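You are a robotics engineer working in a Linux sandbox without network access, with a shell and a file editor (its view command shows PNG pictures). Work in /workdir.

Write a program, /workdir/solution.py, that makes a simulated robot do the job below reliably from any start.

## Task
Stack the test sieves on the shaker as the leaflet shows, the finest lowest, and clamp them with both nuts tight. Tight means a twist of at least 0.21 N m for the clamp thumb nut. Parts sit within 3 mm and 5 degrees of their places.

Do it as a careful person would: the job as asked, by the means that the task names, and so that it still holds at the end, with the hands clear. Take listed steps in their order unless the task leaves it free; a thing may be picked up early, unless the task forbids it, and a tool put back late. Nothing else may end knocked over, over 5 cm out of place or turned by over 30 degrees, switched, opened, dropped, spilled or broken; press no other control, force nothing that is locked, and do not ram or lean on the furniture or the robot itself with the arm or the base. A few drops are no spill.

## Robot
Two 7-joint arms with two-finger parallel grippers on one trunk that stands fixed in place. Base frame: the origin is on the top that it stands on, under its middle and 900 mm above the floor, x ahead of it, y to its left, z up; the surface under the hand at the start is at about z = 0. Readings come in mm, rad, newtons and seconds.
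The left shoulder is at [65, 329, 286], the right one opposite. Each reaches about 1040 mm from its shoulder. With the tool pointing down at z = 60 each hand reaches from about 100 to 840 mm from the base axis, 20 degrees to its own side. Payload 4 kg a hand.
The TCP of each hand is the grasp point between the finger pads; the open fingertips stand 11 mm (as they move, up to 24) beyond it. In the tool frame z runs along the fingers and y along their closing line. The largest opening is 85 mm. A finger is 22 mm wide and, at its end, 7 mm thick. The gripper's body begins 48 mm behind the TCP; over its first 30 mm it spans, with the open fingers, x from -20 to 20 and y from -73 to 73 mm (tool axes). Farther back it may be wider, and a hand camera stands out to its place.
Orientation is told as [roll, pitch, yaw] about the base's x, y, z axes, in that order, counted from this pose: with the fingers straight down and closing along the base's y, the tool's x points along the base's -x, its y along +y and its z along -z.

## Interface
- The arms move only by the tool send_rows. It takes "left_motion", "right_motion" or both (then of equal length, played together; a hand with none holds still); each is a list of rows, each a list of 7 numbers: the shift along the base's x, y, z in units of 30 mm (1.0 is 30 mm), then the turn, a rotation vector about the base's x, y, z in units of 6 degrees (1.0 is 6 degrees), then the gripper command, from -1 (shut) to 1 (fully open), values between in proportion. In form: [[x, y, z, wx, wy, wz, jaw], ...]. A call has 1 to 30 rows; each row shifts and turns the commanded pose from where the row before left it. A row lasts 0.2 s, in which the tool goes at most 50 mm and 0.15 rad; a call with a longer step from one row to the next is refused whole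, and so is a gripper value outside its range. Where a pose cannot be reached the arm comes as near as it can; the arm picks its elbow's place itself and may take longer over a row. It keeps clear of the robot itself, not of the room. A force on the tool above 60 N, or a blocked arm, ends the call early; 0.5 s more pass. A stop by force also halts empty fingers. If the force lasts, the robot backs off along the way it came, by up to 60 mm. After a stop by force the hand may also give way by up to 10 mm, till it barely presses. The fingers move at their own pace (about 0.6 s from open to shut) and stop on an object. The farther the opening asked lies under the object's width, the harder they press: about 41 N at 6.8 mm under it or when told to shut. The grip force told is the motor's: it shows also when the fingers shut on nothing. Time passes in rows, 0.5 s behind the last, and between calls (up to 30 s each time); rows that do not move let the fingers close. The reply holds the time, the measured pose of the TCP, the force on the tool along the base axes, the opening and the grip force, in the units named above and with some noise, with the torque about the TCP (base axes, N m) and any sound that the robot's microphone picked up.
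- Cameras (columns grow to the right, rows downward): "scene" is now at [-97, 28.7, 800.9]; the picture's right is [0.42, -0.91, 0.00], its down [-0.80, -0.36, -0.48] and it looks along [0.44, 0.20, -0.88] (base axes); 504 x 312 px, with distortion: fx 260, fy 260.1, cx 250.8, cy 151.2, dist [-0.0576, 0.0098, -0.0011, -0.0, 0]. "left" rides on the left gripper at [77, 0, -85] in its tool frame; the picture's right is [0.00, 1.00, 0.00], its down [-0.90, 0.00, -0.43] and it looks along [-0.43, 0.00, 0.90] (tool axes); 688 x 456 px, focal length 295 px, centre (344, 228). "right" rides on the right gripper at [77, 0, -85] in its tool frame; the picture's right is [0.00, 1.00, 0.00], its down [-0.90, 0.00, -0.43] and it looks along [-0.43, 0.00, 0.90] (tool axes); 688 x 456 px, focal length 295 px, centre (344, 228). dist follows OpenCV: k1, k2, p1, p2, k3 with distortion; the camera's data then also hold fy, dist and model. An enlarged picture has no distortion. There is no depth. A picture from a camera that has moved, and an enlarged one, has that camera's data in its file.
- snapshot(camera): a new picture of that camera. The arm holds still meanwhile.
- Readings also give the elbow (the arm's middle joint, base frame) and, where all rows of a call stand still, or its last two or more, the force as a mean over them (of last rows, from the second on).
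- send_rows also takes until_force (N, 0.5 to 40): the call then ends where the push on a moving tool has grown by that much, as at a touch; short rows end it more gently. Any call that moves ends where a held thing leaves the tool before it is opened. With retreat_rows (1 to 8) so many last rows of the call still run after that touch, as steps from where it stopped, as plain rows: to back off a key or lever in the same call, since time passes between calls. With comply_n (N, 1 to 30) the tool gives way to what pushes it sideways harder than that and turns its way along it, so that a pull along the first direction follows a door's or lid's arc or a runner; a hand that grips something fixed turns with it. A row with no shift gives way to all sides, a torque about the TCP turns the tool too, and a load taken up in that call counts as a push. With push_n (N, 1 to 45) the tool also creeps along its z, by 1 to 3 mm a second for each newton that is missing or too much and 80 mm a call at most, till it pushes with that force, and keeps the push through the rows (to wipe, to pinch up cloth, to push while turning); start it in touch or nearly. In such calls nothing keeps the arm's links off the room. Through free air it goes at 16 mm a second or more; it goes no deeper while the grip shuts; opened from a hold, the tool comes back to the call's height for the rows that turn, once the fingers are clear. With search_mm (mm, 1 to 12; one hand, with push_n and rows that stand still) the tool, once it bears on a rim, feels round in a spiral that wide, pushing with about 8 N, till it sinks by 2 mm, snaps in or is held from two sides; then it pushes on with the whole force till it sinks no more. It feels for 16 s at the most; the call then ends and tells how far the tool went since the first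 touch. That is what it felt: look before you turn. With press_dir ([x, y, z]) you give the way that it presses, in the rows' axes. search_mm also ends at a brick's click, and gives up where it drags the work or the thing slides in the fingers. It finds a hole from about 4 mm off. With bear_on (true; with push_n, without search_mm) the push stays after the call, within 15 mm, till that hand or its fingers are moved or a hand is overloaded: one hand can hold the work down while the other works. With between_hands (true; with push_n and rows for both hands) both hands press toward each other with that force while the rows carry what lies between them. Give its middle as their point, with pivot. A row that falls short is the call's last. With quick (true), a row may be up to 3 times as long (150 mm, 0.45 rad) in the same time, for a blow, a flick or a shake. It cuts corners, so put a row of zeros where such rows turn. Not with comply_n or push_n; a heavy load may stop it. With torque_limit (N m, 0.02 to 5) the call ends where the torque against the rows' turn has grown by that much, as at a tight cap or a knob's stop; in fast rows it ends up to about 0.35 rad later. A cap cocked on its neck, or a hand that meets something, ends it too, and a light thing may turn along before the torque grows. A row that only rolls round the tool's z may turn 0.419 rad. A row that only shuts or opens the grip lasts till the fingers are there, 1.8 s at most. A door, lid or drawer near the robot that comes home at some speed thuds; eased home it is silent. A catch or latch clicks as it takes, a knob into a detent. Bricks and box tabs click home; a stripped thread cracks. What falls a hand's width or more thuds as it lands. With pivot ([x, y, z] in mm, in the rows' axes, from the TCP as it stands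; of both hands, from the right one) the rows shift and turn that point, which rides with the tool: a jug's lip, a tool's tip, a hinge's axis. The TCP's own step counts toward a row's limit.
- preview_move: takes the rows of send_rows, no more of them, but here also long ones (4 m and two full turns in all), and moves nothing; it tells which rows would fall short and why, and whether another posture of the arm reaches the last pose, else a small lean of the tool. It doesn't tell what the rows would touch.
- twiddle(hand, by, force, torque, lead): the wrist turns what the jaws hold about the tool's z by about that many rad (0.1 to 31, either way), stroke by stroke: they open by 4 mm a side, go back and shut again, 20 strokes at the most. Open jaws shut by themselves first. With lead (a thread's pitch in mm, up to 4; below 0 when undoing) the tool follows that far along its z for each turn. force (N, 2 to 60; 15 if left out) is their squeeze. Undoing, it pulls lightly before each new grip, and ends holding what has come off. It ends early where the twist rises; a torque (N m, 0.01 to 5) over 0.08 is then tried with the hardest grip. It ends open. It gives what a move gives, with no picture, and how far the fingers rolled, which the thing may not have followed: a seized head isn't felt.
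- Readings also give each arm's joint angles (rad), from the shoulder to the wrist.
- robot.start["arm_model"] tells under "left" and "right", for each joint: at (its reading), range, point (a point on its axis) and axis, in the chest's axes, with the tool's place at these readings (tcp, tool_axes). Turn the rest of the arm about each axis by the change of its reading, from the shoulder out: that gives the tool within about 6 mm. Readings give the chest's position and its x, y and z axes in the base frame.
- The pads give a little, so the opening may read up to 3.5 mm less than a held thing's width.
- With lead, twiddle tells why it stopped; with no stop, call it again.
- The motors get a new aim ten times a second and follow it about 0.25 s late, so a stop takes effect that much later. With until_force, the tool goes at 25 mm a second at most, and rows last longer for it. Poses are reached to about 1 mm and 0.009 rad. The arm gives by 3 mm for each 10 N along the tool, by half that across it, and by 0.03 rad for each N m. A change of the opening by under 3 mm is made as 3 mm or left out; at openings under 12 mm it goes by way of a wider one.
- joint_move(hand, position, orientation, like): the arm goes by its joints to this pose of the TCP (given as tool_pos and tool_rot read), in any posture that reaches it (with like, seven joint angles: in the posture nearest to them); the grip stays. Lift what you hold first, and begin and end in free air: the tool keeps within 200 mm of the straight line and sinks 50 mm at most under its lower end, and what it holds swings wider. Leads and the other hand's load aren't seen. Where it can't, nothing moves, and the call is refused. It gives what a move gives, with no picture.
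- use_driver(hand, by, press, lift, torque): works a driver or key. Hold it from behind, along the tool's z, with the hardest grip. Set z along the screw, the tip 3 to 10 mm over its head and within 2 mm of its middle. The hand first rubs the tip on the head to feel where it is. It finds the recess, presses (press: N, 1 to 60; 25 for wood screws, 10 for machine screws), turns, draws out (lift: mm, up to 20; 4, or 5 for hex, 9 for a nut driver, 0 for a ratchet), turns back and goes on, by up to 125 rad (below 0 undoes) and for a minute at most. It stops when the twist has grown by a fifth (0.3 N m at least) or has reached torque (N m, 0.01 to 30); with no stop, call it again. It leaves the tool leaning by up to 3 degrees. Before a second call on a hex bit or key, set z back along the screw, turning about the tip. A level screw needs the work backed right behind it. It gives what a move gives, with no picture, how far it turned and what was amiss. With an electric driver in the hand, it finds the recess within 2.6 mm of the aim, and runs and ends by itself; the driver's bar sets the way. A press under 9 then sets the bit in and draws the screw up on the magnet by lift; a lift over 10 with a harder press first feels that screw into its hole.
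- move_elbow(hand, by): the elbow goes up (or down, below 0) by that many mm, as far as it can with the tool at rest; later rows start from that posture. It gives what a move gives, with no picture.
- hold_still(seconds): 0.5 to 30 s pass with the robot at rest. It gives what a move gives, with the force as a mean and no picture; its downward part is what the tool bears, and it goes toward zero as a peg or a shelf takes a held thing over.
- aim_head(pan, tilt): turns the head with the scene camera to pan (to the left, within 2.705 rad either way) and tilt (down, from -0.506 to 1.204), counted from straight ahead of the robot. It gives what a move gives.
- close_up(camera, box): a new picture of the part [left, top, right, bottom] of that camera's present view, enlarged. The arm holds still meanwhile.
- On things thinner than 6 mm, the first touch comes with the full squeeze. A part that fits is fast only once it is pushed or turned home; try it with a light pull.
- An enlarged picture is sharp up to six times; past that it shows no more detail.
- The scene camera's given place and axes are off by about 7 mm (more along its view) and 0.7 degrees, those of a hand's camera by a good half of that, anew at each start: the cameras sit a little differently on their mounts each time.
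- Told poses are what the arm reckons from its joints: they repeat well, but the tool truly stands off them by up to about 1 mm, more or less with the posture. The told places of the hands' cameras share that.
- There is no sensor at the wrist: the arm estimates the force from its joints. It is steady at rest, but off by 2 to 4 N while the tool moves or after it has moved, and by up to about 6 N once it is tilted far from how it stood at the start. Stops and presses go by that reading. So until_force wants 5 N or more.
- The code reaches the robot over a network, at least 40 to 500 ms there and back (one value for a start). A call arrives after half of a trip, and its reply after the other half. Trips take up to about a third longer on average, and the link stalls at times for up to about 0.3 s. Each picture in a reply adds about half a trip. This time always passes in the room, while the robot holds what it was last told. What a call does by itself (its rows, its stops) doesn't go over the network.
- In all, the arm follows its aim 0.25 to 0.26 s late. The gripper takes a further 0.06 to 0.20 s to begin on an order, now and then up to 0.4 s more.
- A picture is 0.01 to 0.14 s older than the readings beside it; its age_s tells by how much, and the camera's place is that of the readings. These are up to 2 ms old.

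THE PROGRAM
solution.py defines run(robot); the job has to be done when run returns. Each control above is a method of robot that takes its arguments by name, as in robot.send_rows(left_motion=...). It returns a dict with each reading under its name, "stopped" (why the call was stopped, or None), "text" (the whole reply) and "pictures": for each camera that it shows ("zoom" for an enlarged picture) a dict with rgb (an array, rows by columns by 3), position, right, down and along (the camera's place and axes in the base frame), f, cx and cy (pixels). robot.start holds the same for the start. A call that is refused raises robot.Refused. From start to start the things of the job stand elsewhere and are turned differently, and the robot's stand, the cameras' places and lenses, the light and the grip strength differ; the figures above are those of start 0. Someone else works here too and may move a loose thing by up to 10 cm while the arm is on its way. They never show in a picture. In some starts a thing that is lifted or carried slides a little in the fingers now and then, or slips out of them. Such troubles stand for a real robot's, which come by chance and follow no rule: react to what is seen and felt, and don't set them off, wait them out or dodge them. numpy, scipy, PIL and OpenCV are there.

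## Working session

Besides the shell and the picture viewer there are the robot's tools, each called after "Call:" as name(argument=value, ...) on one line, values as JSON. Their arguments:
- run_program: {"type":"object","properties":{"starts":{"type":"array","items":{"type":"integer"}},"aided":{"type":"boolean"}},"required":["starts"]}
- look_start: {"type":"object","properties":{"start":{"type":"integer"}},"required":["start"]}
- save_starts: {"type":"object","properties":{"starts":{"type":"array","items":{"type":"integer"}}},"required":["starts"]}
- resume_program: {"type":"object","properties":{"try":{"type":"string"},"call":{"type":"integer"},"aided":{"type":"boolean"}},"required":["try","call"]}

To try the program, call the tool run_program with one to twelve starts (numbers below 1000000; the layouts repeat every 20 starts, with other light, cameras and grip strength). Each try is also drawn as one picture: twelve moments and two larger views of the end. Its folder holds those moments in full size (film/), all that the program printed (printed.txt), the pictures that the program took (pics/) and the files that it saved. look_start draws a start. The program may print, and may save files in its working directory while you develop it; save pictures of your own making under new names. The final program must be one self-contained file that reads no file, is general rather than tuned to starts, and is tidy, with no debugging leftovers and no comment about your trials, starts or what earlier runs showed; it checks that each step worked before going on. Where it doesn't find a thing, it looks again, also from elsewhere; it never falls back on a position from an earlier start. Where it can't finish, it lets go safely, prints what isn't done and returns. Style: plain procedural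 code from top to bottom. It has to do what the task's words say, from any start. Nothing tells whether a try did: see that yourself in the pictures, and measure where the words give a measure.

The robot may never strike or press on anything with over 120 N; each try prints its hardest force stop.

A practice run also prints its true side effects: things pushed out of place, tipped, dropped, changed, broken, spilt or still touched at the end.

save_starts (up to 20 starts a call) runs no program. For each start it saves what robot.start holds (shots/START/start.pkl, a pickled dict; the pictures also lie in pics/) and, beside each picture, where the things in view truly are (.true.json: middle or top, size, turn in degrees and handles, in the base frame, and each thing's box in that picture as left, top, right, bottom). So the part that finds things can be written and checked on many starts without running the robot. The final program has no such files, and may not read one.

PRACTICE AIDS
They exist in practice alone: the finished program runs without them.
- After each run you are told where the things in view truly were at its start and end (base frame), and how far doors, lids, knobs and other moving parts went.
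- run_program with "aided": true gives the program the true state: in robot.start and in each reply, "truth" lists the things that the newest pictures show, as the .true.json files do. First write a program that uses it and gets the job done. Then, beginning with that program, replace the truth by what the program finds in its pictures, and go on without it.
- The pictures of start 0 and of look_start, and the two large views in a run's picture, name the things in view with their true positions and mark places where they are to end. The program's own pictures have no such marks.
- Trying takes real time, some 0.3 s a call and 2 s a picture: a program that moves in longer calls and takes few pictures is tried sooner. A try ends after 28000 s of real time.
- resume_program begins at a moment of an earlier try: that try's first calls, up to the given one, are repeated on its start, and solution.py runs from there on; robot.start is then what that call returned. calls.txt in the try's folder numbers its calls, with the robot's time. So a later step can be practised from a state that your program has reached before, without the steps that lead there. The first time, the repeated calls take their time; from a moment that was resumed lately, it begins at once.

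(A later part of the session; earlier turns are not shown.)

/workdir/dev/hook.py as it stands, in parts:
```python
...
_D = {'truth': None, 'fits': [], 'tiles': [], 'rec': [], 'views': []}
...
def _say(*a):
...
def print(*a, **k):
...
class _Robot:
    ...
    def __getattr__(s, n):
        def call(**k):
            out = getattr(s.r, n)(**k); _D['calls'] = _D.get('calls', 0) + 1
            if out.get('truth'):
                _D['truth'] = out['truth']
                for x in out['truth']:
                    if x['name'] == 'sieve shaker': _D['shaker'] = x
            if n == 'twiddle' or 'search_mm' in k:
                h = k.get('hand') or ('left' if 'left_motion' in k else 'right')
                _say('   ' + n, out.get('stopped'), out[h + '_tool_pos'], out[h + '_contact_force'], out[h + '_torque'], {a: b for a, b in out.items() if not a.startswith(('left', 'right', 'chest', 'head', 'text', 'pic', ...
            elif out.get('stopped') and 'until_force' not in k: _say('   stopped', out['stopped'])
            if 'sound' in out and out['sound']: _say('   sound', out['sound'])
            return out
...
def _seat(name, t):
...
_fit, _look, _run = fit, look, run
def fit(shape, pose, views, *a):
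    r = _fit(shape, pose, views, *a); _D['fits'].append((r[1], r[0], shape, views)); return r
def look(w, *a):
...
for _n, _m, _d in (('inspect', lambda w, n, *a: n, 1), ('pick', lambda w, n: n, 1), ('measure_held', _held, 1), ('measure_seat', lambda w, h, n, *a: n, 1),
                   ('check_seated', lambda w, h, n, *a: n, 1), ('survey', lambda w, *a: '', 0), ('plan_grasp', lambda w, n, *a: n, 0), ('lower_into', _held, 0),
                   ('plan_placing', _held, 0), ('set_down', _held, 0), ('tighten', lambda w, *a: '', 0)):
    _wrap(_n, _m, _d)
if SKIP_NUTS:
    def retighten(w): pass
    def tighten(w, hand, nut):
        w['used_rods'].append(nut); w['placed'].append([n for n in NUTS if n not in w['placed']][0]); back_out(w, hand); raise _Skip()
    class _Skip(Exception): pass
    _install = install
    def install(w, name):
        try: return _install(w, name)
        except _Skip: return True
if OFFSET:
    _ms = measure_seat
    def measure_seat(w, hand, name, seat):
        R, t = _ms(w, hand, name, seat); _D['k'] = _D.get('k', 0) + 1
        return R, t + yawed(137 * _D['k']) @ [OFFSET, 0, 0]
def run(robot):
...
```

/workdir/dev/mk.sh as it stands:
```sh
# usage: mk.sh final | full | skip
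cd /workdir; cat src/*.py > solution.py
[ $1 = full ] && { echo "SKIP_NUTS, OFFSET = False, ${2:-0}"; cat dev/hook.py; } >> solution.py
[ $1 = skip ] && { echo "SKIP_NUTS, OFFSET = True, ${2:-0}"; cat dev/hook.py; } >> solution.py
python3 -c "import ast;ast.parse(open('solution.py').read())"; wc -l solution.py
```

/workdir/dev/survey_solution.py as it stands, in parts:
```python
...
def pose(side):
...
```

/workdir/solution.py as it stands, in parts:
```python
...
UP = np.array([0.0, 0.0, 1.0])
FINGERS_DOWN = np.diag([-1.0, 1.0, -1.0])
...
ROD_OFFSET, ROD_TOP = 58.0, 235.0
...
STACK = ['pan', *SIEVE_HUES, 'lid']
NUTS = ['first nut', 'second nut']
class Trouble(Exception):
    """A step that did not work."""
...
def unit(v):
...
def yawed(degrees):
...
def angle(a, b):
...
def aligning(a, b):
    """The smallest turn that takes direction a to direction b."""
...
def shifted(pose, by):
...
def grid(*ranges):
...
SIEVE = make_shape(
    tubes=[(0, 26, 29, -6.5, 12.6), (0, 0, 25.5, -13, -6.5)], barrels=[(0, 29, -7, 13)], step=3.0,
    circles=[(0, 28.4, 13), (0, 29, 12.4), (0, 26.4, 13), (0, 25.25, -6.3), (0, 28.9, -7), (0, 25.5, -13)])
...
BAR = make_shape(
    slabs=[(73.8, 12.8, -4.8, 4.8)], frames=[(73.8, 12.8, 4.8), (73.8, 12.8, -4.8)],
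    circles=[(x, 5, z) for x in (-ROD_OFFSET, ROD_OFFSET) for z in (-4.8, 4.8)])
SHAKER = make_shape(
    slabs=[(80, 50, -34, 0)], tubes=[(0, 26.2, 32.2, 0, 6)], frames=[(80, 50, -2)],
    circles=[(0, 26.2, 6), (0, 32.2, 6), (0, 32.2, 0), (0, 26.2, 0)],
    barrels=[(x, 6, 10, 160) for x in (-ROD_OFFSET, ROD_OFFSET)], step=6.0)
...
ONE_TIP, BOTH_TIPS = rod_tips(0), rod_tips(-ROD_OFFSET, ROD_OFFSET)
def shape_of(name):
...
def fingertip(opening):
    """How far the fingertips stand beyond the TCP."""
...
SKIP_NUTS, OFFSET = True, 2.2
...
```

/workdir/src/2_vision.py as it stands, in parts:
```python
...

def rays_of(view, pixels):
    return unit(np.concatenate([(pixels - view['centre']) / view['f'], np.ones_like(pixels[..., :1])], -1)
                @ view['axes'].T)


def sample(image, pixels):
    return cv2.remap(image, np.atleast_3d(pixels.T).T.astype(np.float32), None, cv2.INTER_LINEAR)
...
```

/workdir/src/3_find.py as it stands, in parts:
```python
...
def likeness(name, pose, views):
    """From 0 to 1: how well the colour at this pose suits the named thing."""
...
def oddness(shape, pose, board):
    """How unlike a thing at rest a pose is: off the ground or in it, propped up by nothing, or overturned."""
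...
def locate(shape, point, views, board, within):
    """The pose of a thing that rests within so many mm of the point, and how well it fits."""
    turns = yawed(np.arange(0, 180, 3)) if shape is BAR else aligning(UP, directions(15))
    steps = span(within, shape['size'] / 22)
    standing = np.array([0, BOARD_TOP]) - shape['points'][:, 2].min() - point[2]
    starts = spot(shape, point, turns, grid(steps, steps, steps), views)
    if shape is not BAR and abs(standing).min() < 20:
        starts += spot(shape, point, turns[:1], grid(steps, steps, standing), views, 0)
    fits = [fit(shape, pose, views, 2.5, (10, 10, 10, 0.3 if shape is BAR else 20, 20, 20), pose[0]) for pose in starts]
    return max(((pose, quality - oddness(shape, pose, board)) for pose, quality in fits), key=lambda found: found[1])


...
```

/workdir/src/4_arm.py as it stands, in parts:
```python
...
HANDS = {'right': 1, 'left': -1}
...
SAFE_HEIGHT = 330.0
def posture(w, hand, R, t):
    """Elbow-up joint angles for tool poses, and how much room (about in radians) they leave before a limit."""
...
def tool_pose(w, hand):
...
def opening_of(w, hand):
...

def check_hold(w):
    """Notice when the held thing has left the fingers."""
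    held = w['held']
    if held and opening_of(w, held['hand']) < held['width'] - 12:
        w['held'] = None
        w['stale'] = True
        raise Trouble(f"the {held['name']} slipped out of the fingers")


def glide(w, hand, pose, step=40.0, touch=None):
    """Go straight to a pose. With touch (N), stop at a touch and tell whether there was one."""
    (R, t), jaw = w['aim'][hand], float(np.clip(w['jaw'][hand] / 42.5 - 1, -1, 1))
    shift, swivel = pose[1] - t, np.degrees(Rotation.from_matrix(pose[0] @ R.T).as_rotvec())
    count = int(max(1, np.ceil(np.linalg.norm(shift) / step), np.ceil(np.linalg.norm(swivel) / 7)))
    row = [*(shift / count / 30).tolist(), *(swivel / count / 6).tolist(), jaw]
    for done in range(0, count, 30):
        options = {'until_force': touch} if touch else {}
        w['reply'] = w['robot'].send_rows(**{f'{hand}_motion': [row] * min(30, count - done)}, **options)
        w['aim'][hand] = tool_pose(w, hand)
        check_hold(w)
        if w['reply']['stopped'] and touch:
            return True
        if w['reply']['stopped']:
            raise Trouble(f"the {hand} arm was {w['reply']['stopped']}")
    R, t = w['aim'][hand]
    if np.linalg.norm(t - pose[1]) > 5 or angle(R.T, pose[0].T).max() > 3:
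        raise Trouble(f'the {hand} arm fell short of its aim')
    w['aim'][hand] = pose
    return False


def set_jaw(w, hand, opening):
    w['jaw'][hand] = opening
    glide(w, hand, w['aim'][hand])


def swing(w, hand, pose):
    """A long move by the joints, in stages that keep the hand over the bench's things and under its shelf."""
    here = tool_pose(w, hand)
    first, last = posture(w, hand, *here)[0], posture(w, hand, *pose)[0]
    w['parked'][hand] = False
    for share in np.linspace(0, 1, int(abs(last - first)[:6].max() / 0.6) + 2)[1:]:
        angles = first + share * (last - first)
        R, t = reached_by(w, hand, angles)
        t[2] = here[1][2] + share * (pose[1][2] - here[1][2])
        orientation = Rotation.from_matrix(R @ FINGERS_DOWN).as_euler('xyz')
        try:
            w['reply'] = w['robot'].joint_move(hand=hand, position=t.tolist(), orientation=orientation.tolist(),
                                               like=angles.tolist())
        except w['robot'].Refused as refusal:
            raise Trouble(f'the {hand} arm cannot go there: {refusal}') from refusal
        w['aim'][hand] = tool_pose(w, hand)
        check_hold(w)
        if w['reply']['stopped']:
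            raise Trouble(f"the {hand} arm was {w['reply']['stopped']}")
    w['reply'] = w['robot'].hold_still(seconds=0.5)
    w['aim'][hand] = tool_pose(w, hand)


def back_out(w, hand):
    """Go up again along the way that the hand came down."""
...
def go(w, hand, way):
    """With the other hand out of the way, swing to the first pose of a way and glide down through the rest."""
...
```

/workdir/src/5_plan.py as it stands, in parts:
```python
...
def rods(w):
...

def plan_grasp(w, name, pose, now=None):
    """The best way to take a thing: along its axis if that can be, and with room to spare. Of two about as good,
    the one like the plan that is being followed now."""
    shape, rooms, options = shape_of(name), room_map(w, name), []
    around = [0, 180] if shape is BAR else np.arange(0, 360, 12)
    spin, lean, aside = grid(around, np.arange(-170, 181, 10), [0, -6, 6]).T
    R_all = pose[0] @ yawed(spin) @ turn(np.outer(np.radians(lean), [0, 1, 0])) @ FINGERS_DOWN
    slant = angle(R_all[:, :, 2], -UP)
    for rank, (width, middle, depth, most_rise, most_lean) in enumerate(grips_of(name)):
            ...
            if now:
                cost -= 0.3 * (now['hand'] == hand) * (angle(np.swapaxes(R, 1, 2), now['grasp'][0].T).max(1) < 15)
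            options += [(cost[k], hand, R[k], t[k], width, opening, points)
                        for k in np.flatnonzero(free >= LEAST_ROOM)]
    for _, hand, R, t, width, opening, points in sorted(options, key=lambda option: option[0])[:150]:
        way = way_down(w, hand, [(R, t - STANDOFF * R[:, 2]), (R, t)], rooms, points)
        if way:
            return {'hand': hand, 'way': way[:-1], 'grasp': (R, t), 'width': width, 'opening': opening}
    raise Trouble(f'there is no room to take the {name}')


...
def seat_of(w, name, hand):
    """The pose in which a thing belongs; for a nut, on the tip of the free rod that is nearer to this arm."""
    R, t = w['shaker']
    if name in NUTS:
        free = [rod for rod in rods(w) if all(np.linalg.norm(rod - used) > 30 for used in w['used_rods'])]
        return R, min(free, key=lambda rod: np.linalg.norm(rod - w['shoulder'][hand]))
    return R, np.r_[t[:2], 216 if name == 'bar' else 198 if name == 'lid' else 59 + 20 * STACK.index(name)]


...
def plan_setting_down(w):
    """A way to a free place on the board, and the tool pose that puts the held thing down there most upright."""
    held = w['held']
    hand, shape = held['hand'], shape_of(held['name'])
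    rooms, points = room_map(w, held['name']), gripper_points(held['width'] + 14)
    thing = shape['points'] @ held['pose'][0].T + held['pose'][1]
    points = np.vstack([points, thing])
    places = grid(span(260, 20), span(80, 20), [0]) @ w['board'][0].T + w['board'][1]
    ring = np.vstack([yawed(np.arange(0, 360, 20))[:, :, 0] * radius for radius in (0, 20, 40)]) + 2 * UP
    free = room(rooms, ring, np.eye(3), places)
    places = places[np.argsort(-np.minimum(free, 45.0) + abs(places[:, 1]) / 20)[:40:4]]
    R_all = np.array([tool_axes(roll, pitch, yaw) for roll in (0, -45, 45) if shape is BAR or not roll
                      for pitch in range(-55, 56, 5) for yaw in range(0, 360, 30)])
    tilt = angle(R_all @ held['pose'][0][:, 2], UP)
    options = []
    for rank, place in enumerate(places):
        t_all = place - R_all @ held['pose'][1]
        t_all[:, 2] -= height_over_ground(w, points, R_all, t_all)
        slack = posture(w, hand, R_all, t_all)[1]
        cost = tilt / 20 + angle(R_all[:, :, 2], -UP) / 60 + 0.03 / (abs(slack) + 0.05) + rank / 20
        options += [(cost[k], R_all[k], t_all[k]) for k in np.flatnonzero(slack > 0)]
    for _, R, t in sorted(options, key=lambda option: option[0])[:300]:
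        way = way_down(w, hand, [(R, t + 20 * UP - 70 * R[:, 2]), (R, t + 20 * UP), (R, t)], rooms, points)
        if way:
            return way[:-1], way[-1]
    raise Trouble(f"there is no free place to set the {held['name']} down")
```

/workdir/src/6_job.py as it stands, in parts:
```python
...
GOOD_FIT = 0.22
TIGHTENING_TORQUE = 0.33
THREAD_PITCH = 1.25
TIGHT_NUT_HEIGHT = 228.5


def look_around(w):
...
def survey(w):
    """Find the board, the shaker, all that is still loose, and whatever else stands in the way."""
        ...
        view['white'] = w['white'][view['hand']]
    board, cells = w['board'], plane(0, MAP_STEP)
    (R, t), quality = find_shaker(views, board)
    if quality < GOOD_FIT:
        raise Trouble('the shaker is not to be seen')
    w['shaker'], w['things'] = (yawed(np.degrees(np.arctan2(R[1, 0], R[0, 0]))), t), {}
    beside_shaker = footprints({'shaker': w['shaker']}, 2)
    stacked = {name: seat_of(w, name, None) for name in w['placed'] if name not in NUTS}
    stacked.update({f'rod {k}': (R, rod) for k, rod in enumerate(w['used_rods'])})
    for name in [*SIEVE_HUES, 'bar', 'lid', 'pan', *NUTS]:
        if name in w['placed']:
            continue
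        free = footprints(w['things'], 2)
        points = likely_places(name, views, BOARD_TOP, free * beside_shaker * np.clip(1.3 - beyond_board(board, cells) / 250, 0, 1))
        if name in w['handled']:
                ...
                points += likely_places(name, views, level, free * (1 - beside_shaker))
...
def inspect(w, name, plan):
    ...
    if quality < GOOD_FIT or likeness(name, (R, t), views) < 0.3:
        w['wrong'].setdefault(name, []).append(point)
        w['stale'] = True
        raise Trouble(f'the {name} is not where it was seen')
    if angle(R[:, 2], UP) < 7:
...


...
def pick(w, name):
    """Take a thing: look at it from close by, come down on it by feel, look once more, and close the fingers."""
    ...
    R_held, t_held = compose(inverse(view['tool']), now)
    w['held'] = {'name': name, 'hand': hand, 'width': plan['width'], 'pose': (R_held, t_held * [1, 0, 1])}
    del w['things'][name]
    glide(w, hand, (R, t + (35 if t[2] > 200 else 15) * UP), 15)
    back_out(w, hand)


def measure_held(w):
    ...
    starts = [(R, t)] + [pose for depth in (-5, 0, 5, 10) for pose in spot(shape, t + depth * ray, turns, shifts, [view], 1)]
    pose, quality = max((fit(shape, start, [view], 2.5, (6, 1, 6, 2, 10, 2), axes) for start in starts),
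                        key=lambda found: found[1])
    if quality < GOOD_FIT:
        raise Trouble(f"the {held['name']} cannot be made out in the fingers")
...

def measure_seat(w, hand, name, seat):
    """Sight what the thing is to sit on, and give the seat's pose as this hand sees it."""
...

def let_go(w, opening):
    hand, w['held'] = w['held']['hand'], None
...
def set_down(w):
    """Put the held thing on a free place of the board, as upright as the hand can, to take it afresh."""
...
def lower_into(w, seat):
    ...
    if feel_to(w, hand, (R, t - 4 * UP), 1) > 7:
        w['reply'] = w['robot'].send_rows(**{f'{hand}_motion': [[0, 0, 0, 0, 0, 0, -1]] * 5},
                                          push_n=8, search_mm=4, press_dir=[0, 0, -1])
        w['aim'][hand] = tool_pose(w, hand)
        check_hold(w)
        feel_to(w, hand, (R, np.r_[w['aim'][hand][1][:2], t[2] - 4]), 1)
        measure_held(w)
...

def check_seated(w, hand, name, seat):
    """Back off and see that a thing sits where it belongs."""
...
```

```bash
cd /workdir && cp -r src /tmp/src_v1 && python3 - <<'E'
import re
def sub(path, old, new):
    s=open(path).read(); assert s.count(old)==1, (path, old, s.count(old)); open(path,'w').write(s.replace(old,new))

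# unused helper
sub('src/2_vision.py', '''def rays_of(view, pixels):
    return unit(np.concatenate([(pixels - view['centre']) / view['f'], np.ones_like(pixels[..., :1])], -1)
                @ view['axes'].T)


''', '')

s=open('src/4_arm.py').read()
a=s.index('def glide('); b=s.index('def set_jaw(')
s=s[:a]+'''def note(w, hand, reply):
    """Take in the reply to a move, and notice when the held thing has left the fingers."""
    w['reply'] = reply
    w['aim'][hand] = tool_pose(w, hand)
    held = w['held']
    if held and opening_of(w, held['hand']) < held['width'] - 12:
        w['held'], w['stale'] = None, True
        raise Trouble(f"the {held['name']} slipped out of the fingers")
    return reply['stopped']


def glide(w, hand, pose, step=40.0, touch=None):
    """Go straight to a pose. With touch (N), stop at a touch and tell whether there was one."""
    jaw = float(np.clip(w['jaw'][hand] / 42.5 - 1, -1, 1))
    options = {'until_force': touch} if touch else {}
    for _ in range(2):
        R, t = w['aim'][hand]
        shift, swivel = pose[1] - t, np.degrees(Rotation.from_matrix(pose[0] @ R.T).as_rotvec())
        count = int(max(1, np.ceil(np.linalg.norm(shift) / step), np.ceil(np.linalg.norm(swivel) / 7)))
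        row = [*(shift / count / 30).tolist(), *(swivel / count / 6).tolist(), jaw]
        for done in range(0, count, 30):
            rows = {f'{hand}_motion': [row] * min(30, count - done)}
            stopped = note(w, hand, w['robot'].send_rows(**rows, **options))
            if stopped and touch:
                return True
            if stopped:
                raise Trouble(f'the {hand} arm was {stopped}')
        R, t = w['aim'][hand]
        if np.linalg.norm(t - pose[1]) < 5 and angle(R.T, pose[0].T).max() < 3:
            w['aim'][hand] = pose
            return False
    raise Trouble(f'the {hand} arm fell short of its aim')


'''+s[b:]
a=s.index('def check_hold('); b=s.index('def note(')
s=s[:a]+s[b:]
s=s.replace('''            w['reply'] = w['robot'].joint_move(hand=hand, position=t.tolist(), orientation=orientation.tolist(),
                                               like=angles.tolist())
        except w['robot'].Refused as refusal:
            raise Trouble(f'the {hand} arm cannot go there: {refusal}') from refusal
        w['aim'][hand] = tool_pose(w, hand)
        check_hold(w)
        if w['reply']['stopped']:
            raise Trouble(f"the {hand} arm was {w['reply']['stopped']}")
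    w['reply'] = w['robot'].hold_still(seconds=0.5)
    w['aim'][hand] = tool_pose(w, hand)
''','''            reply = w['robot'].joint_move(hand=hand, position=t.tolist(), orientation=orientation.tolist(),
                                          like=angles.tolist())
        except w['robot'].Refused as refusal:
            raise Trouble(f'the {hand} arm cannot go there: {refusal}') from refusal
        if note(w, hand, reply):
            raise Trouble(f"the {hand} arm was {reply['stopped']}")
    note(w, hand, w['robot'].hold_still(seconds=0.5))
''')
open('src/4_arm.py','w').write(s)

sub('src/5_plan.py', '''    raise Trouble(f'there is no room to take the {name}')''', '''    raise lost(w, name, f'there is no room to take the {name}')''')
sub('src/5_plan.py', '''def plan_grasp(w''', '''def lost(w, name, why):
    """The trouble with a thing that cannot be had where it was seen: it has to be looked for again."""
    w['wrong'].setdefault(name, []).append(w['things'][name][1])
    w['stale'] = True
    return Trouble(why)


def plan_grasp(w''')
sub('src/5_plan.py', '''    raise Trouble(f"there is no free place to set the {held['name']} down")''', '''    return held['origin']''')
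sub('src/5_plan.py', '''    """A way to a free place on the board, and the tool pose that puts the held thing down there most upright."""''',
 '''    """A way to a free place on the board, and the tool pose that puts the held thing down there most upright.
    Failing that, the way back to where it was taken."""''')
sub('src/5_plan.py', "for used in w['used_rods'])]", "for _, used in w['nuts'].values())]")

J='src/6_job.py'
sub(J, "    stacked.update({f'rod {k}': (R, rod) for k, rod in enumerate(w['used_rods'])})", "    stacked.update({name: (R, place) for name, (_, place) in w['nuts'].items()})")
sub(J, '''        w['wrong'].setdefault(name, []).append(point)
        w['stale'] = True
        raise Trouble(f'the {name} is not where it was seen')''', '''        raise lost(w, name, f'the {name} is not where it was seen')''')
sub(J, '''    w['held'] = {'name': name, 'hand': hand, 'width': plan['width'], 'pose': (R_held, t_held * [1, 0, 1])}
    del w['things'][name]
    glide(w, hand, (R, t + (35 if t[2] > 200 else 15) * UP), 15)
    back_out(w, hand)
''', '''    w['held'] = {'name': name, 'hand': hand, 'width': plan['width'], 'pose': (R_held, t_held * [1, 0, 1]),
                 'origin': (plan['way'], plan['grasp'])}
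    if glide(w, hand, (R, t + (35 if t[2] > 200 else 15) * UP), 5, touch=18):
        let_go(w, plan['opening'])
        raise Trouble(f'the {name} is stuck')
    del w['things'][name]
    back_out(w, hand)
''')
s=open(J).read()
a=s.index('def measure_seat('); b=s.index('def let_go(')
s=s[:a]+'''def sight_level(shape, pose, views, swivel):
    """The pose of a level thing of known height, found within a few mm and so many degrees, and how well it fits."""
    starts = [shifted(pose, by) for by in grid([0, -2.5, 2.5], [0, -2.5, 2.5], [0])]
    return best_of(fit(shape, start, views, 2, (4, 4, 0.3, 0.05, 0.05, swivel)) for start in starts)


def measure_seat(w, hand, name, seat):
    """Sight what the thing is to sit on, and give the seat's pose as this hand sees it."""
    R, t = seat
    top = np.r_[t[:2], ROD_TOP]
    if name in NUTS:
        (_, found), quality = sight_level(ONE_TIP, (R, top), [look(w, hand, top, 16)], 0.05)
    elif name == 'pan':
        (_, found), quality = sight_level(SHAKER, w['shaker'], [look(w, hand, w['shaker'][1], 45)], 0.05)
    else:
        tips = [look(w, hand, tip, 16) for tip in rods(w)]
        (R, found), quality = sight_level(BOTH_TIPS, (R, top), tips, 2 if name == 'bar' else 0.05)
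    if name in STACK[1:]:
        middle, below = found, seat_of(w, w['placed'][-1], hand)
        view = look(w, hand, below[1], 45)
        below, quality = sight_level(SIEVE, below, [view], 0.05)
        if quality < GOOD_FIT or likeness(w['placed'][-1], below, [view]) < 0.3:
            w['stale'] = True
            raise Trouble(f"the {w['placed'].pop()} is no longer in its place")
        # Each part has some play in the one below: use it to keep the stack over the middle of the shaker.
        found = below[1] + np.clip((middle - below[1]) / 2, -0.5, 0.5)
    elif quality < GOOD_FIT:
        w['stale'] = True
        raise Trouble(f'the seat for the {name} is not where it was seen')
    return R, np.r_[found[:2], t[2]]


'''+s[b:]
s=s.replace('''        w['reply'] = w['robot'].send_rows(**{f'{hand}_motion': [[0, 0, 0, 0, 0, 0, -1]] * 5},
                                          push_n=8, search_mm=4, press_dir=[0, 0, -1])
        w['aim'][hand] = tool_pose(w, hand)
        check_hold(w)
''','''        rows = {f'{hand}_motion': [[0, 0, 0, 0, 0, 0, -1]] * 5}
        note(w, hand, w['robot'].send_rows(**rows, push_n=8, search_mm=4, press_dir=[0, 0, -1]))
''')
s=s.replace('''    pose, quality = max((fit(shape, start, [view], 2.5, (6, 1, 6, 2, 10, 2), axes) for start in starts),
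                        key=lambda found: found[1])
''','''    pose, quality = best_of(fit(shape, start, [view], 2.5, (6, 1, 6, 2, 10, 2), axes) for start in starts)
''')
a=s.index('def check_seated(')
s=s[:a]+'''def sight_seated(w, hand, name, seat):
    """Back off from a thing that was put in its seat, and measure how it sits."""
    shape = shape_of(name)
    glide(w, hand, shifted(w['aim'][hand], 45 * UP), 15)
    view = look(w, hand, seat[1], shape['size'] + 10)
    spread = (1.5, 1.5, 4, 0.3 if shape is BAR else 5, 5, 1)
    return best_of(fit(shape, shifted(seat, up * UP), [view], 2.5, spread, seat[0]) for up in (0, 3, 6))


def check_seated(w, hand, name, seat):
    (R, t), quality = sight_seated(w, hand, name, seat)
    if quality < GOOD_FIT:
        w['stale'] = True
        raise Trouble(f'the {name} is not to be seen in its place')
    if (abs(t - seat[1]) > [3.5, 3.5, 4]).any() or angle(R[:, 2], UP) > 4:
        w['things'][name] = R, t
        raise Trouble(f'the {name} does not sit right')


def turn_nut(w, hand, place, way):
    """With the open fingers round the nut at this place, turn it down its rod (way 1) or up (way -1), till it is
    tight or has come off. Gives the reason for the stop, if any."""
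    place = place.copy()
    for _ in range(6):
        R = w['aim'][hand][0]
        w['jaw'][hand] = 44
        glide(w, hand, (aligning(R[:, 2], -UP) @ R, place + UP * (fingertip(30) - 2.5)), 5)
        reply = w['robot'].twiddle(hand=hand, by=30 * way, lead=THREAD_PITCH * way, torque=TIGHTENING_TORQUE)
        stopped = note(w, hand, reply)
        w['way_back'][hand] = [(w['aim'][hand][0], np.r_[place[:2], SAFE_HEIGHT])]
        if stopped:
            return stopped
        advance = way * abs(reply['fingers rolled']) * THREAD_PITCH / (2 * np.pi)
        place[2] = np.clip(place[2] - advance, TIGHT_NUT_HEIGHT, ROD_TOP)
    return ''


def screw_on(w, hand, name, seat):
    """Tighten the nut that stands on a rod's tip and see that it came down on the bar; if not, undo it again."""
    tight = 'torque' in turn_nut(w, hand, seat[1], 1)
    home = np.r_[seat[1][:2], TIGHT_NUT_HEIGHT]
    (_, t), quality = sight_seated(w, hand, name, (seat[0], home))
    if tight and quality > GOOD_FIT and t[2] < home[2] + 3:
        w['nuts'][name] = hand, home
        return
    if quality > GOOD_FIT:
        turn_nut(w, hand, np.r_[home[:2], t[2]], -1)
        set_jaw(w, hand, 44)
    w['stale'] = True
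    raise Trouble(f'the {name} did not run down its rod')


def install(w, name):
    """Bring one thing from wherever it lies to its place, or else lay it down so that it can be taken better."""
    if w['stale'] or name not in w['things']:
        survey(w)
    if name not in w['things']:
        raise Trouble(f'the {name} is not to be seen')
    pick(w, name)
    hand = w['held']['hand']
    seat = place(w, name)
    if seat is None:
        set_down(w)
        return
    (screw_on if name in NUTS else check_seated)(w, hand, name, seat)
    w['placed'].append(name)
    back_out(w, hand)


def retighten(w, name):
    """Drawing down one end of the bar may ease the other: try a nut once more when both are on."""
    hand, place = w['nuts'][name]
    turns = yawed(np.arange(0, 360, 15)) @ FINGERS_DOWN
    R = turns[posture(w, hand, turns, place)[1].argmax()]
    go(w, hand, [(R, np.r_[place[:2], SAFE_HEIGHT]), (R, place + 45 * UP)])
    set_jaw(w, hand, 44)
    if 'torque' not in turn_nut(w, hand, place, 1):
        raise Trouble(f'the {name} does not get tight')
    w['tight'].append(name)
    back_out(w, hand)


def get_clear(w, retire):
    """Put down what is held and get the hands away; a move that goes wrong is tried once more."""
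    for _ in range(2):
        try:
            if w['held']:
                set_down(w)
            for hand in HANDS:
                retire(w, hand)
            return
        except Trouble as trouble:
            print('While backing off:', trouble)


def steps_left(w):
    return ([(install, name) for name in [*STACK, 'bar', *NUTS] if name not in w['placed']]
            + [(retighten, name) for name in NUTS if name not in w['tight']])


def run(robot):
    start = robot.start
    chest = np.array(start['chest position'], float)
    # All that is known of the robot, the bench and the progress of the job.
    w = {'robot': robot, 'reply': start, 'lens': start['pictures'], 'mount': {}, 'white': {},
         'shoulder': {hand: chest + np.array(start['arm_model'][hand]['point'][0]) * [1, 1, 0] for hand in HANDS},
         'jaw': dict.fromkeys(HANDS, 85), 'parked': dict.fromkeys(HANDS, False),
         'way_back': {hand: [] for hand in HANDS}, 'held': None,
         'surveys': 0, 'stale': True, 'things': {}, 'rests': np.zeros((0, 3)), 'wrong': {}, 'failed': {},
         'handled': set(), 'placed': [], 'nuts': {}, 'tight': []}
    w['aim'] = {hand: tool_pose(w, hand) for hand in HANDS}
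    tried = []
    while steps_left(w) and tried.count(steps_left(w)[0]) < MOST_TRIES and not w['held']:
        step, name = steps_left(w)[0]
        tried.append((step, name))
        w['trying'] = None
        try:
            step(w, name)
        except Trouble as trouble:
            print('Trouble:', trouble)
            if w['trying']:
                w['failed'].setdefault(name, []).append(w['trying'])
            get_clear(w, back_out)
    get_clear(w, park)
    for step, name in steps_left(w):
        print(f"Not done: the {name} is not {'in its place' if step is install else 'known to be tight'}.")
    if w['held']:
        print(f"The {w['held']['name']} could not be set down and is still in the hand.")
    if not steps_left(w):
        print('The sieves are stacked and both nuts are tight.')
'''
s=s.replace("TIGHT_NUT_HEIGHT = 228.5\n","TIGHT_NUT_HEIGHT = 228.5\nMOST_TRIES = 10\n")
open(J,'w').write(s)

sub('src/2_vision.py', '''def fit(shape, pose, views''', '''def best_of(fits):
    return max(fits, key=lambda found: found[1])


def fit(shape, pose, views''')
sub('src/3_find.py', "    return max(((pose, quality - oddness(shape, pose, board)) for pose, quality in fits), key=lambda found: found[1])", "    return best_of((pose, quality - oddness(shape, pose, board)) for pose, quality in fits)")

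# hook
H='dev/hook.py'
sub(H, "('check_seated', lambda w, h, n, *a: n, 1)", "('sight_seated', lambda w, h, n, *a: n, 1)")
sub(H, "('tighten', lambda w, *a: '', 0)", "('turn_nut', lambda w, *a: '', 0)")
s=open(H).read()
a=s.index('if SKIP_NUTS:'); b=s.index('if OFFSET:')
s=s[:a]+'''if SKIP_NUTS:
    def retighten(w, name): w['tight'].append(name)
    def screw_on(w, hand, name, seat):
        R = w['aim'][hand][0]; w['jaw'][hand] = 44
        glide(w, hand, (aligning(R[:, 2], -UP) @ R, seat[1] + UP * (fingertip(30) - 2.5)), 5)
        w['way_back'][hand] = [(w['aim'][hand][0], np.r_[seat[1][:2], SAFE_HEIGHT])]
        home = np.r_[seat[1][:2], TIGHT_NUT_HEIGHT]; sight_seated(w, hand, name, (seat[0], home)); w['nuts'][name] = hand, home
_sl = sight_level
def sight_level(shape, *a):
    r = _sl(shape, *a)
    if shape is BOTH_TIPS: _say('      tips q %.2f' % r[1], _seat('bar', r[0][1])); 
    if shape is SIEVE: _D['fits'] = _D['fits'][-9:]
    return r
'''+s[b:]
s=s.replace("_say('   ' + n, out.get('stopped'),", "_say('   ' + n, (out.get('stopped') or '')[-75:][:60],")
open(H,'w').write(s)
E
grep -n "check_hold\|used_rods\|nut_hands" src/*; bash dev/mk.sh full; python3 -m pyflakes solution.py 2>/dev/null | head
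```

```text
1490 solution.py
```

```bash
cd /workdir && python3 - <<'E'
def sub(path, old, new):
    s=open(path).read(); assert s.count(old)==1, (path, old, s.count(old)); open(path,'w').write(s.replace(old,new))
J='src/6_job.py'
sub(J, '''        if stopped:
            return stopped
        advance''', '''        if opening_of(w, hand) < 26:
            w['stale'] = True
            raise Trouble('there is no nut between the fingers')
        if stopped:
            return stopped
        advance''')
sub(J, '''    if tight and quality > GOOD_FIT and t[2] < home[2] + 3:''', '''    if tight and (quality < GOOD_FIT or t[2] < home[2] + 3):''')
E
bash dev/mk.sh full
```

```text
1493 solution.py
```

Call:
run_program(starts=[60,61,63,66], aided=true)

```text
start 60: the program ran to its end; ended at 1582 s after 654 calls; force stops 0; side effects: none; picture: runs/016_start60/film.png
truly, at the start (base frame, mm): sieve shaker middle [394.0, 78.0, 123.0], turned -131.0 degrees; catch pan middle [435.0, -227.0, 25.0], turned 67.0 degrees; test sieve middle [415.0, 230.0, 25.0], turned -90.0 degrees; test sieve middle [262.0, -96.0, 25.0], turned 136.0 degrees; test sieve middle [307.0, 364.0, 25.0], turned -157.0 degrees; test sieve middle [394.0, -94.0, 25.0], turned 12.0 degrees; test sieve middle [323.0, 230.0, 25.0], turned -10.0 degrees; test sieve middle [313.0, -196.0, 25.0], turned -81.0 degrees; sieve lid middle [402.0, 353.0, 24.0], turned -119.0 degrees; clamp bar middle [250.0, 80.0, 25.0], turned -90.0 degrees; clamp thumb nut middle [171.0, 338.0, 8.0], turned 24.0 degrees; clamp thumb nut middle [193.0, -209.0, 10.0], turned 27.0 degrees; print key middle [593.0, -60.0, 79.0], slid to -0.0 (shut 0.0, open 3.0); label printer cover middle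 [661.0, -20.0, 91.0], turned to -0.0 degrees (shut 0.0, open 95.0); label printer middle [610.0, -20.0, 51.0], turned -90.0 degrees; sealer jaw middle [640.0, -351.0, 160.0], turned to -24.0 degrees (shut -24.0, open 0.0)
truly, at the end (base frame, mm): sieve shaker middle [394.0, 78.0, 123.0], turned -132.0 degrees; catch pan middle [394.0, 78.0, 59.0], turned -87.0 degrees; test sieve middle [393.0, 78.0, 79.0], turned 58.0 degrees; test sieve middle [394.0, 78.0, 99.0], turned -90.0 degrees; test sieve middle [394.0, 78.0, 119.0], turned 118.0 degrees; test sieve middle [394.0, 78.0, 139.0], turned 126.0 degrees; test sieve middle [394.0, 78.0, 159.0], turned -52.0 degrees; test sieve middle [394.0, 78.0, 179.0], turned -37.0 degrees; sieve lid middle [395.0, 79.0, 198.0], turned -13.0 degrees; clamp bar middle [395.0, 78.0, 215.0], turned 49.0 degrees; clamp thumb nut middle [356.0, 35.0, 228.0], turned -43.0 degrees; clamp thumb nut middle [433.0, 121.0, 228.0], turned 104.0 degrees; probe thermometer middle [248.0, 543.0, 9.0], turned -100.0 degrees; sample pouch middle [320.0, -545.0, 6.0]; teal t-shirt middle [98.0, 834.0, 32.0], its own corners (two of the hem, then the upper outer ends) [[19.0, 829.0, 1.0], [91.0, 839.0, 1.0], [147.0, 736.0, 1.0], [43.0, 911.0, 1.0]], the middle of its top edge [182.0, 812.0, 5.0], 20% lying open; cup of grounds middle [370.0, 580.0, 33.0], turned -90.0 degrees
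truly, parts that move: print key slides from 0 (shut) to 3 (open) mm: -0 at the start, -0 to -0 on the way, -0 at the end; label printer cover turns from 0 (shut) to 95 (open) degrees: -0 at the start, -0 to -0 on the way, -0 at the end; sealer jaw turns from -24 (shut) to 0 (open) degrees: -24 at the start, -24 to -24 on the way, -24 at the end; grinder crank turns from 0 (shut) to 360 (open) degrees: -0 at the start, -0 to -0 on the way, -0 at the end; sealer timer dial turns from 0 (shut) to 100 (open) degrees: 0 at the start, 0 to 0 on the way, 0 at the end
Trouble: the fingers touched something on the way to the 200 um sieve
The sieves are stacked and both nuts are tight.

start 61: the program ran to its end; ended at 1239 s after 553 calls; force stops 0; side effects: none; picture: runs/016_start61/film.png
truly, at the start (base frame, mm): sieve shaker middle [350.0, -20.0, 123.0], turned -90.0 degrees; catch pan middle [300.0, -186.0, 25.0], turned 75.0 degrees; test sieve middle [420.0, 154.0, 25.0], turned 82.0 degrees; test sieve middle [384.0, -193.0, 25.0], turned -95.0 degrees; test sieve middle [194.0, 182.0, 22.0], turned 15.0 degrees; test sieve middle [207.0, -263.0, 25.0], turned 145.0 degrees; test sieve middle [323.0, 130.0, 25.0], turned -10.0 degrees; test sieve middle [214.0, -174.0, 25.0], turned 2.0 degrees; sieve lid middle [461.0, -39.0, 24.0], turned -107.0 degrees; clamp bar middle [250.0, -20.0, 25.0], turned -90.0 degrees; clamp thumb nut middle [243.0, 115.0, 20.0], turned -90.0 degrees; clamp thumb nut middle [181.0, -378.0, 8.0], turned 72.0 degrees; sieve stack leaflet middle [625.0, 178.0, 133.0], turned -89.0 degrees; print key middle [593.0, -160.0, 79.0], slid to -0.0 (shut 0.0, open 3.0); label printer cover middle [661.0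, -120.0, 91.0], turned to -0.0 degrees (shut 0.0, open 95.0); roasted bean jar middle [410.0, 350.0, 50.0], turned -90.0 degrees
truly, at the end (base frame, mm): sieve shaker middle [350.0, -20.0, 123.0], turned -90.0 degrees; catch pan middle [350.0, -19.0, 59.0], turned 136.0 degrees; test sieve middle [350.0, -19.0, 79.0], turned 106.0 degrees; test sieve middle [351.0, -19.0, 99.0], turned 151.0 degrees; test sieve middle [351.0, -18.0, 119.0], turned 98.0 degrees; test sieve middle [351.0, -18.0, 139.0], turned 28.0 degrees; test sieve middle [351.0, -18.0, 159.0], turned -122.0 degrees; test sieve middle [351.0, -18.0, 179.0], turned 30.0 degrees; sieve lid middle [351.0, -18.0, 198.0], turned -175.0 degrees; clamp bar middle [351.0, -20.0, 215.0], turned -90.0 degrees; clamp thumb nut middle [350.0, -78.0, 228.0], turned 121.0 degrees; clamp thumb nut middle [350.0, 38.0, 228.0], turned -132.0 degrees; teal t-shirt middle [98.0, 734.0, 32.0], its own corners (two of the hem, then the upper outer ends) [[19.0, 729.0, 1.0], [91.0, 739.0, 1.0], [147.0, 636.0, 1.0], [43.0, 811.0, 1.0]], the middle of its top edge [182.0, 712.0, 5.0], 20% lying open; bench brush middle [250.0, 670.0, 7.0], turned -82.0 degrees; probe thermometer middle [249.0, 443.0, 9.0], turned -100.0 degrees; sample pouch middle [320.0, -645.0, 6.0]
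truly, parts that move: print key slides from 0 (shut) to 3 (open) mm: -0 at the start, -0 to -0 on the way, -0 at the end; label printer cover turns from 0 (shut) to 95 (open) degrees: -0 at the start, -0 to -0 on the way, -0 at the end; grinder crank turns from 0 (shut) to 360 (open) degrees: -0 at the start, -0 to -0 on the way, -0 at the end; sealer jaw turns from -24 (shut) to 0 (open) degrees: -24 at the start, -24 to -24 on the way, -24 at the end; sealer timer dial turns from 0 (shut) to 100 (open) degrees: 0 at the start, 0 to 0 on the way, 0 at the end
The sieves are stacked and both nuts are tight.

start 63: the program ran to its end; ended at 1421 s after 572 calls; force stops 0; side effects: none; picture: runs/016_start63/film.png
truly, at the start (base frame, mm): sieve shaker middle [350.0, -20.0, 123.0], turned -90.0 degrees; catch pan middle [330.0, -187.0, 25.0], turned -176.0 degrees; test sieve middle [353.0, 233.0, 25.0], turned -68.0 degrees; test sieve middle [423.0, -168.0, 25.0], turned -35.0 degrees; test sieve middle [249.0, 133.0, 25.0], turned -173.0 degrees; test sieve middle [230.0, -157.0, 25.0], turned -44.0 degrees; test sieve middle [463.0, 39.0, 25.0], turned -22.0 degrees; test sieve middle [307.0, -310.0, 25.0], turned 108.0 degrees; sieve lid middle [446.0, 218.0, 24.0], turned 59.0 degrees; clamp bar middle [250.0, -20.0, 25.0], turned -90.0 degrees; clamp thumb nut middle [221.0, 304.0, 10.0], turned -115.0 degrees; clamp thumb nut middle [213.0, -357.0, 8.0], turned -177.0 degrees; sealer jaw middle [640.0, -451.0, 160.0], turned to -24.0 degrees (shut -24.0, open 0.0); sieve stack leaflet middle [618.0, 174.0, 133.0], turned -88.0 degrees; print key middle [593.0, -160.0, 79.0], slid to -0.0 (shut 0.0, open 3.0); label printer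 cover middle [661.0, -120.0, 91.0], turned to -0.0 degrees (shut 0.0, open 95.0)
truly, at the end (base frame, mm): sieve shaker middle [350.0, -20.0, 123.0], turned -90.0 degrees; catch pan middle [351.0, -20.0, 59.0], turned 36.0 degrees; test sieve middle [351.0, -20.0, 79.0], turned 129.0 degrees; test sieve middle [351.0, -20.0, 99.0], turned 35.0 degrees; test sieve middle [351.0, -20.0, 119.0], turned -34.0 degrees; test sieve middle [350.0, -20.0, 139.0], turned 105.0 degrees; test sieve middle [350.0, -21.0, 159.0], turned 115.0 degrees; test sieve middle [350.0, -21.0, 179.0], turned -161.0 degrees; sieve lid middle [350.0, -21.0, 198.0], turned 162.0 degrees; clamp bar middle [351.0, -20.0, 215.0], turned -90.0 degrees; clamp thumb nut middle [350.0, -78.0, 228.0], turned 174.0 degrees; clamp thumb nut middle [350.0, 38.0, 228.0], turned 109.0 degrees; teal t-shirt middle [98.0, 734.0, 32.0], its own corners (two of the hem, then the upper outer ends) [[19.0, 729.0, 1.0], [91.0, 739.0, 1.0], [147.0, 636.0, 1.0], [43.0, 811.0, 1.0]], the middle of its top edge [182.0, 712.0, 5.0], 20% lying open; bench brush middle [250.0, 670.0, 7.0], turned -82.0 degrees; probe thermometer middle [249.0, 443.0, 9.0], turned -100.0 degrees; sample pouch middle [320.0, -645.0, 6.0]
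truly, parts that move: sealer jaw turns from -24 (shut) to 0 (open) degrees: -24 at the start, -24 to -24 on the way, -24 at the end; print key slides from 0 (shut) to 3 (open) mm: -0 at the start, -0 to -0 on the way, -0 at the end; label printer cover turns from 0 (shut) to 95 (open) degrees: -0 at the start, -0 to -0 on the way, -0 at the end; grinder crank turns from 0 (shut) to 360 (open) degrees: -0 at the start, -0 to -0 on the way, -0 at the end; sealer timer dial turns from 0 (shut) to 100 (open) degrees: 0 at the start, 0 to 0 on the way, 0 at the end
The sieves are stacked and both nuts are tight.

start 66: the program ran to its end; ended at 1580 s after 691 calls; force stops 0; side effects: none; picture: runs/016_start66/film.png
truly, at the start (base frame, mm): sieve shaker middle [300.0, -20.0, 123.0], turned -90.0 degrees; catch pan middle [360.0, -316.0, 25.0], turned -99.0 degrees; test sieve middle [397.0, 147.0, 25.0], turned 49.0 degrees; test sieve middle [298.0, -174.0, 25.0], turned -70.0 degrees; test sieve middle [139.0, 181.0, 20.0], turned 82.0 degrees; test sieve middle [400.0, -45.0, 25.0], turned 81.0 degrees; test sieve middle [273.0, 130.0, 25.0], turned -10.0 degrees; test sieve middle [270.0, -320.0, 25.0], turned -28.0 degrees; sieve lid middle [301.0, 253.0, 24.0], turned 53.0 degrees; clamp bar middle [200.0, -20.0, 25.0], turned -90.0 degrees; clamp thumb nut middle [220.0, 285.0, 20.0], turned -56.0 degrees; clamp thumb nut middle [146.0, -289.0, 13.0], turned 138.0 degrees; print key middle [543.0, -160.0, 79.0], slid to -0.0 (shut 0.0, open 3.0); sealer jaw middle [590.0, -451.0, 160.0], turned to -24.0 degrees (shut -24.0, open 0.0); label printer cover middle [611.0, -120.0, 91.0], turned to -0.0 degrees (shut 0.0, open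 95.0); label printer middle [560.0, -120.0, 51.0], turned -90.0 degrees
truly, at the end (base frame, mm): sieve shaker middle [300.0, -20.0, 123.0], turned -90.0 degrees; catch pan middle [301.0, -20.0, 59.0], turned -117.0 degrees; test sieve middle [301.0, -20.0, 79.0], turned -47.0 degrees; test sieve middle [301.0, -20.0, 99.0], turned 120.0 degrees; test sieve middle [302.0, -20.0, 119.0], turned -98.0 degrees; test sieve middle [302.0, -21.0, 139.0], turned 132.0 degrees; test sieve middle [302.0, -21.0, 159.0], turned 166.0 degrees; test sieve middle [302.0, -20.0, 179.0], turned -137.0 degrees; sieve lid middle [303.0, -20.0, 198.0], turned 168.0 degrees; clamp bar middle [301.0, -19.0, 215.0], turned -90.0 degrees; clamp thumb nut middle [300.0, -78.0, 228.0], turned -55.0 degrees; clamp thumb nut middle [300.0, 38.0, 228.0], turned -65.0 degrees; bench brush middle [200.0, 670.0, 7.0], turned -82.0 degrees; teal t-shirt middle [48.0, 734.0, 32.0], its own corners (two of the hem, then the upper outer ends) [[-31.0, 729.0, 1.0], [41.0, 739.0, 1.0], [97.0, 636.0, 1.0], [-7.0, 811.0, 1.0]], the middle of its top edge [132.0, 712.0, 5.0], 20% lying open; probe thermometer middle [199.0, 443.0, 9.0], turned -100.0 degrees; sample pouch middle [270.0, -645.0, 6.0]
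truly, parts that move: print key slides from 0 (shut) to 3 (open) mm: -0 at the start, -0 to -0 on the way, -0 at the end; sealer jaw turns from -24 (shut) to 0 (open) degrees: -24 at the start, -24 to -24 on the way, -24 at the end; label printer cover turns from 0 (shut) to 95 (open) degrees: -0 at the start, -0 to -0 on the way, -0 at the end; grinder crank turns from 0 (shut) to 360 (open) degrees: -0 at the start, -0 to -0 on the way, -0 at the end
Trouble: the 200 um sieve slipped out of the fingers
The sieves are stacked and both nuts are tight.
```

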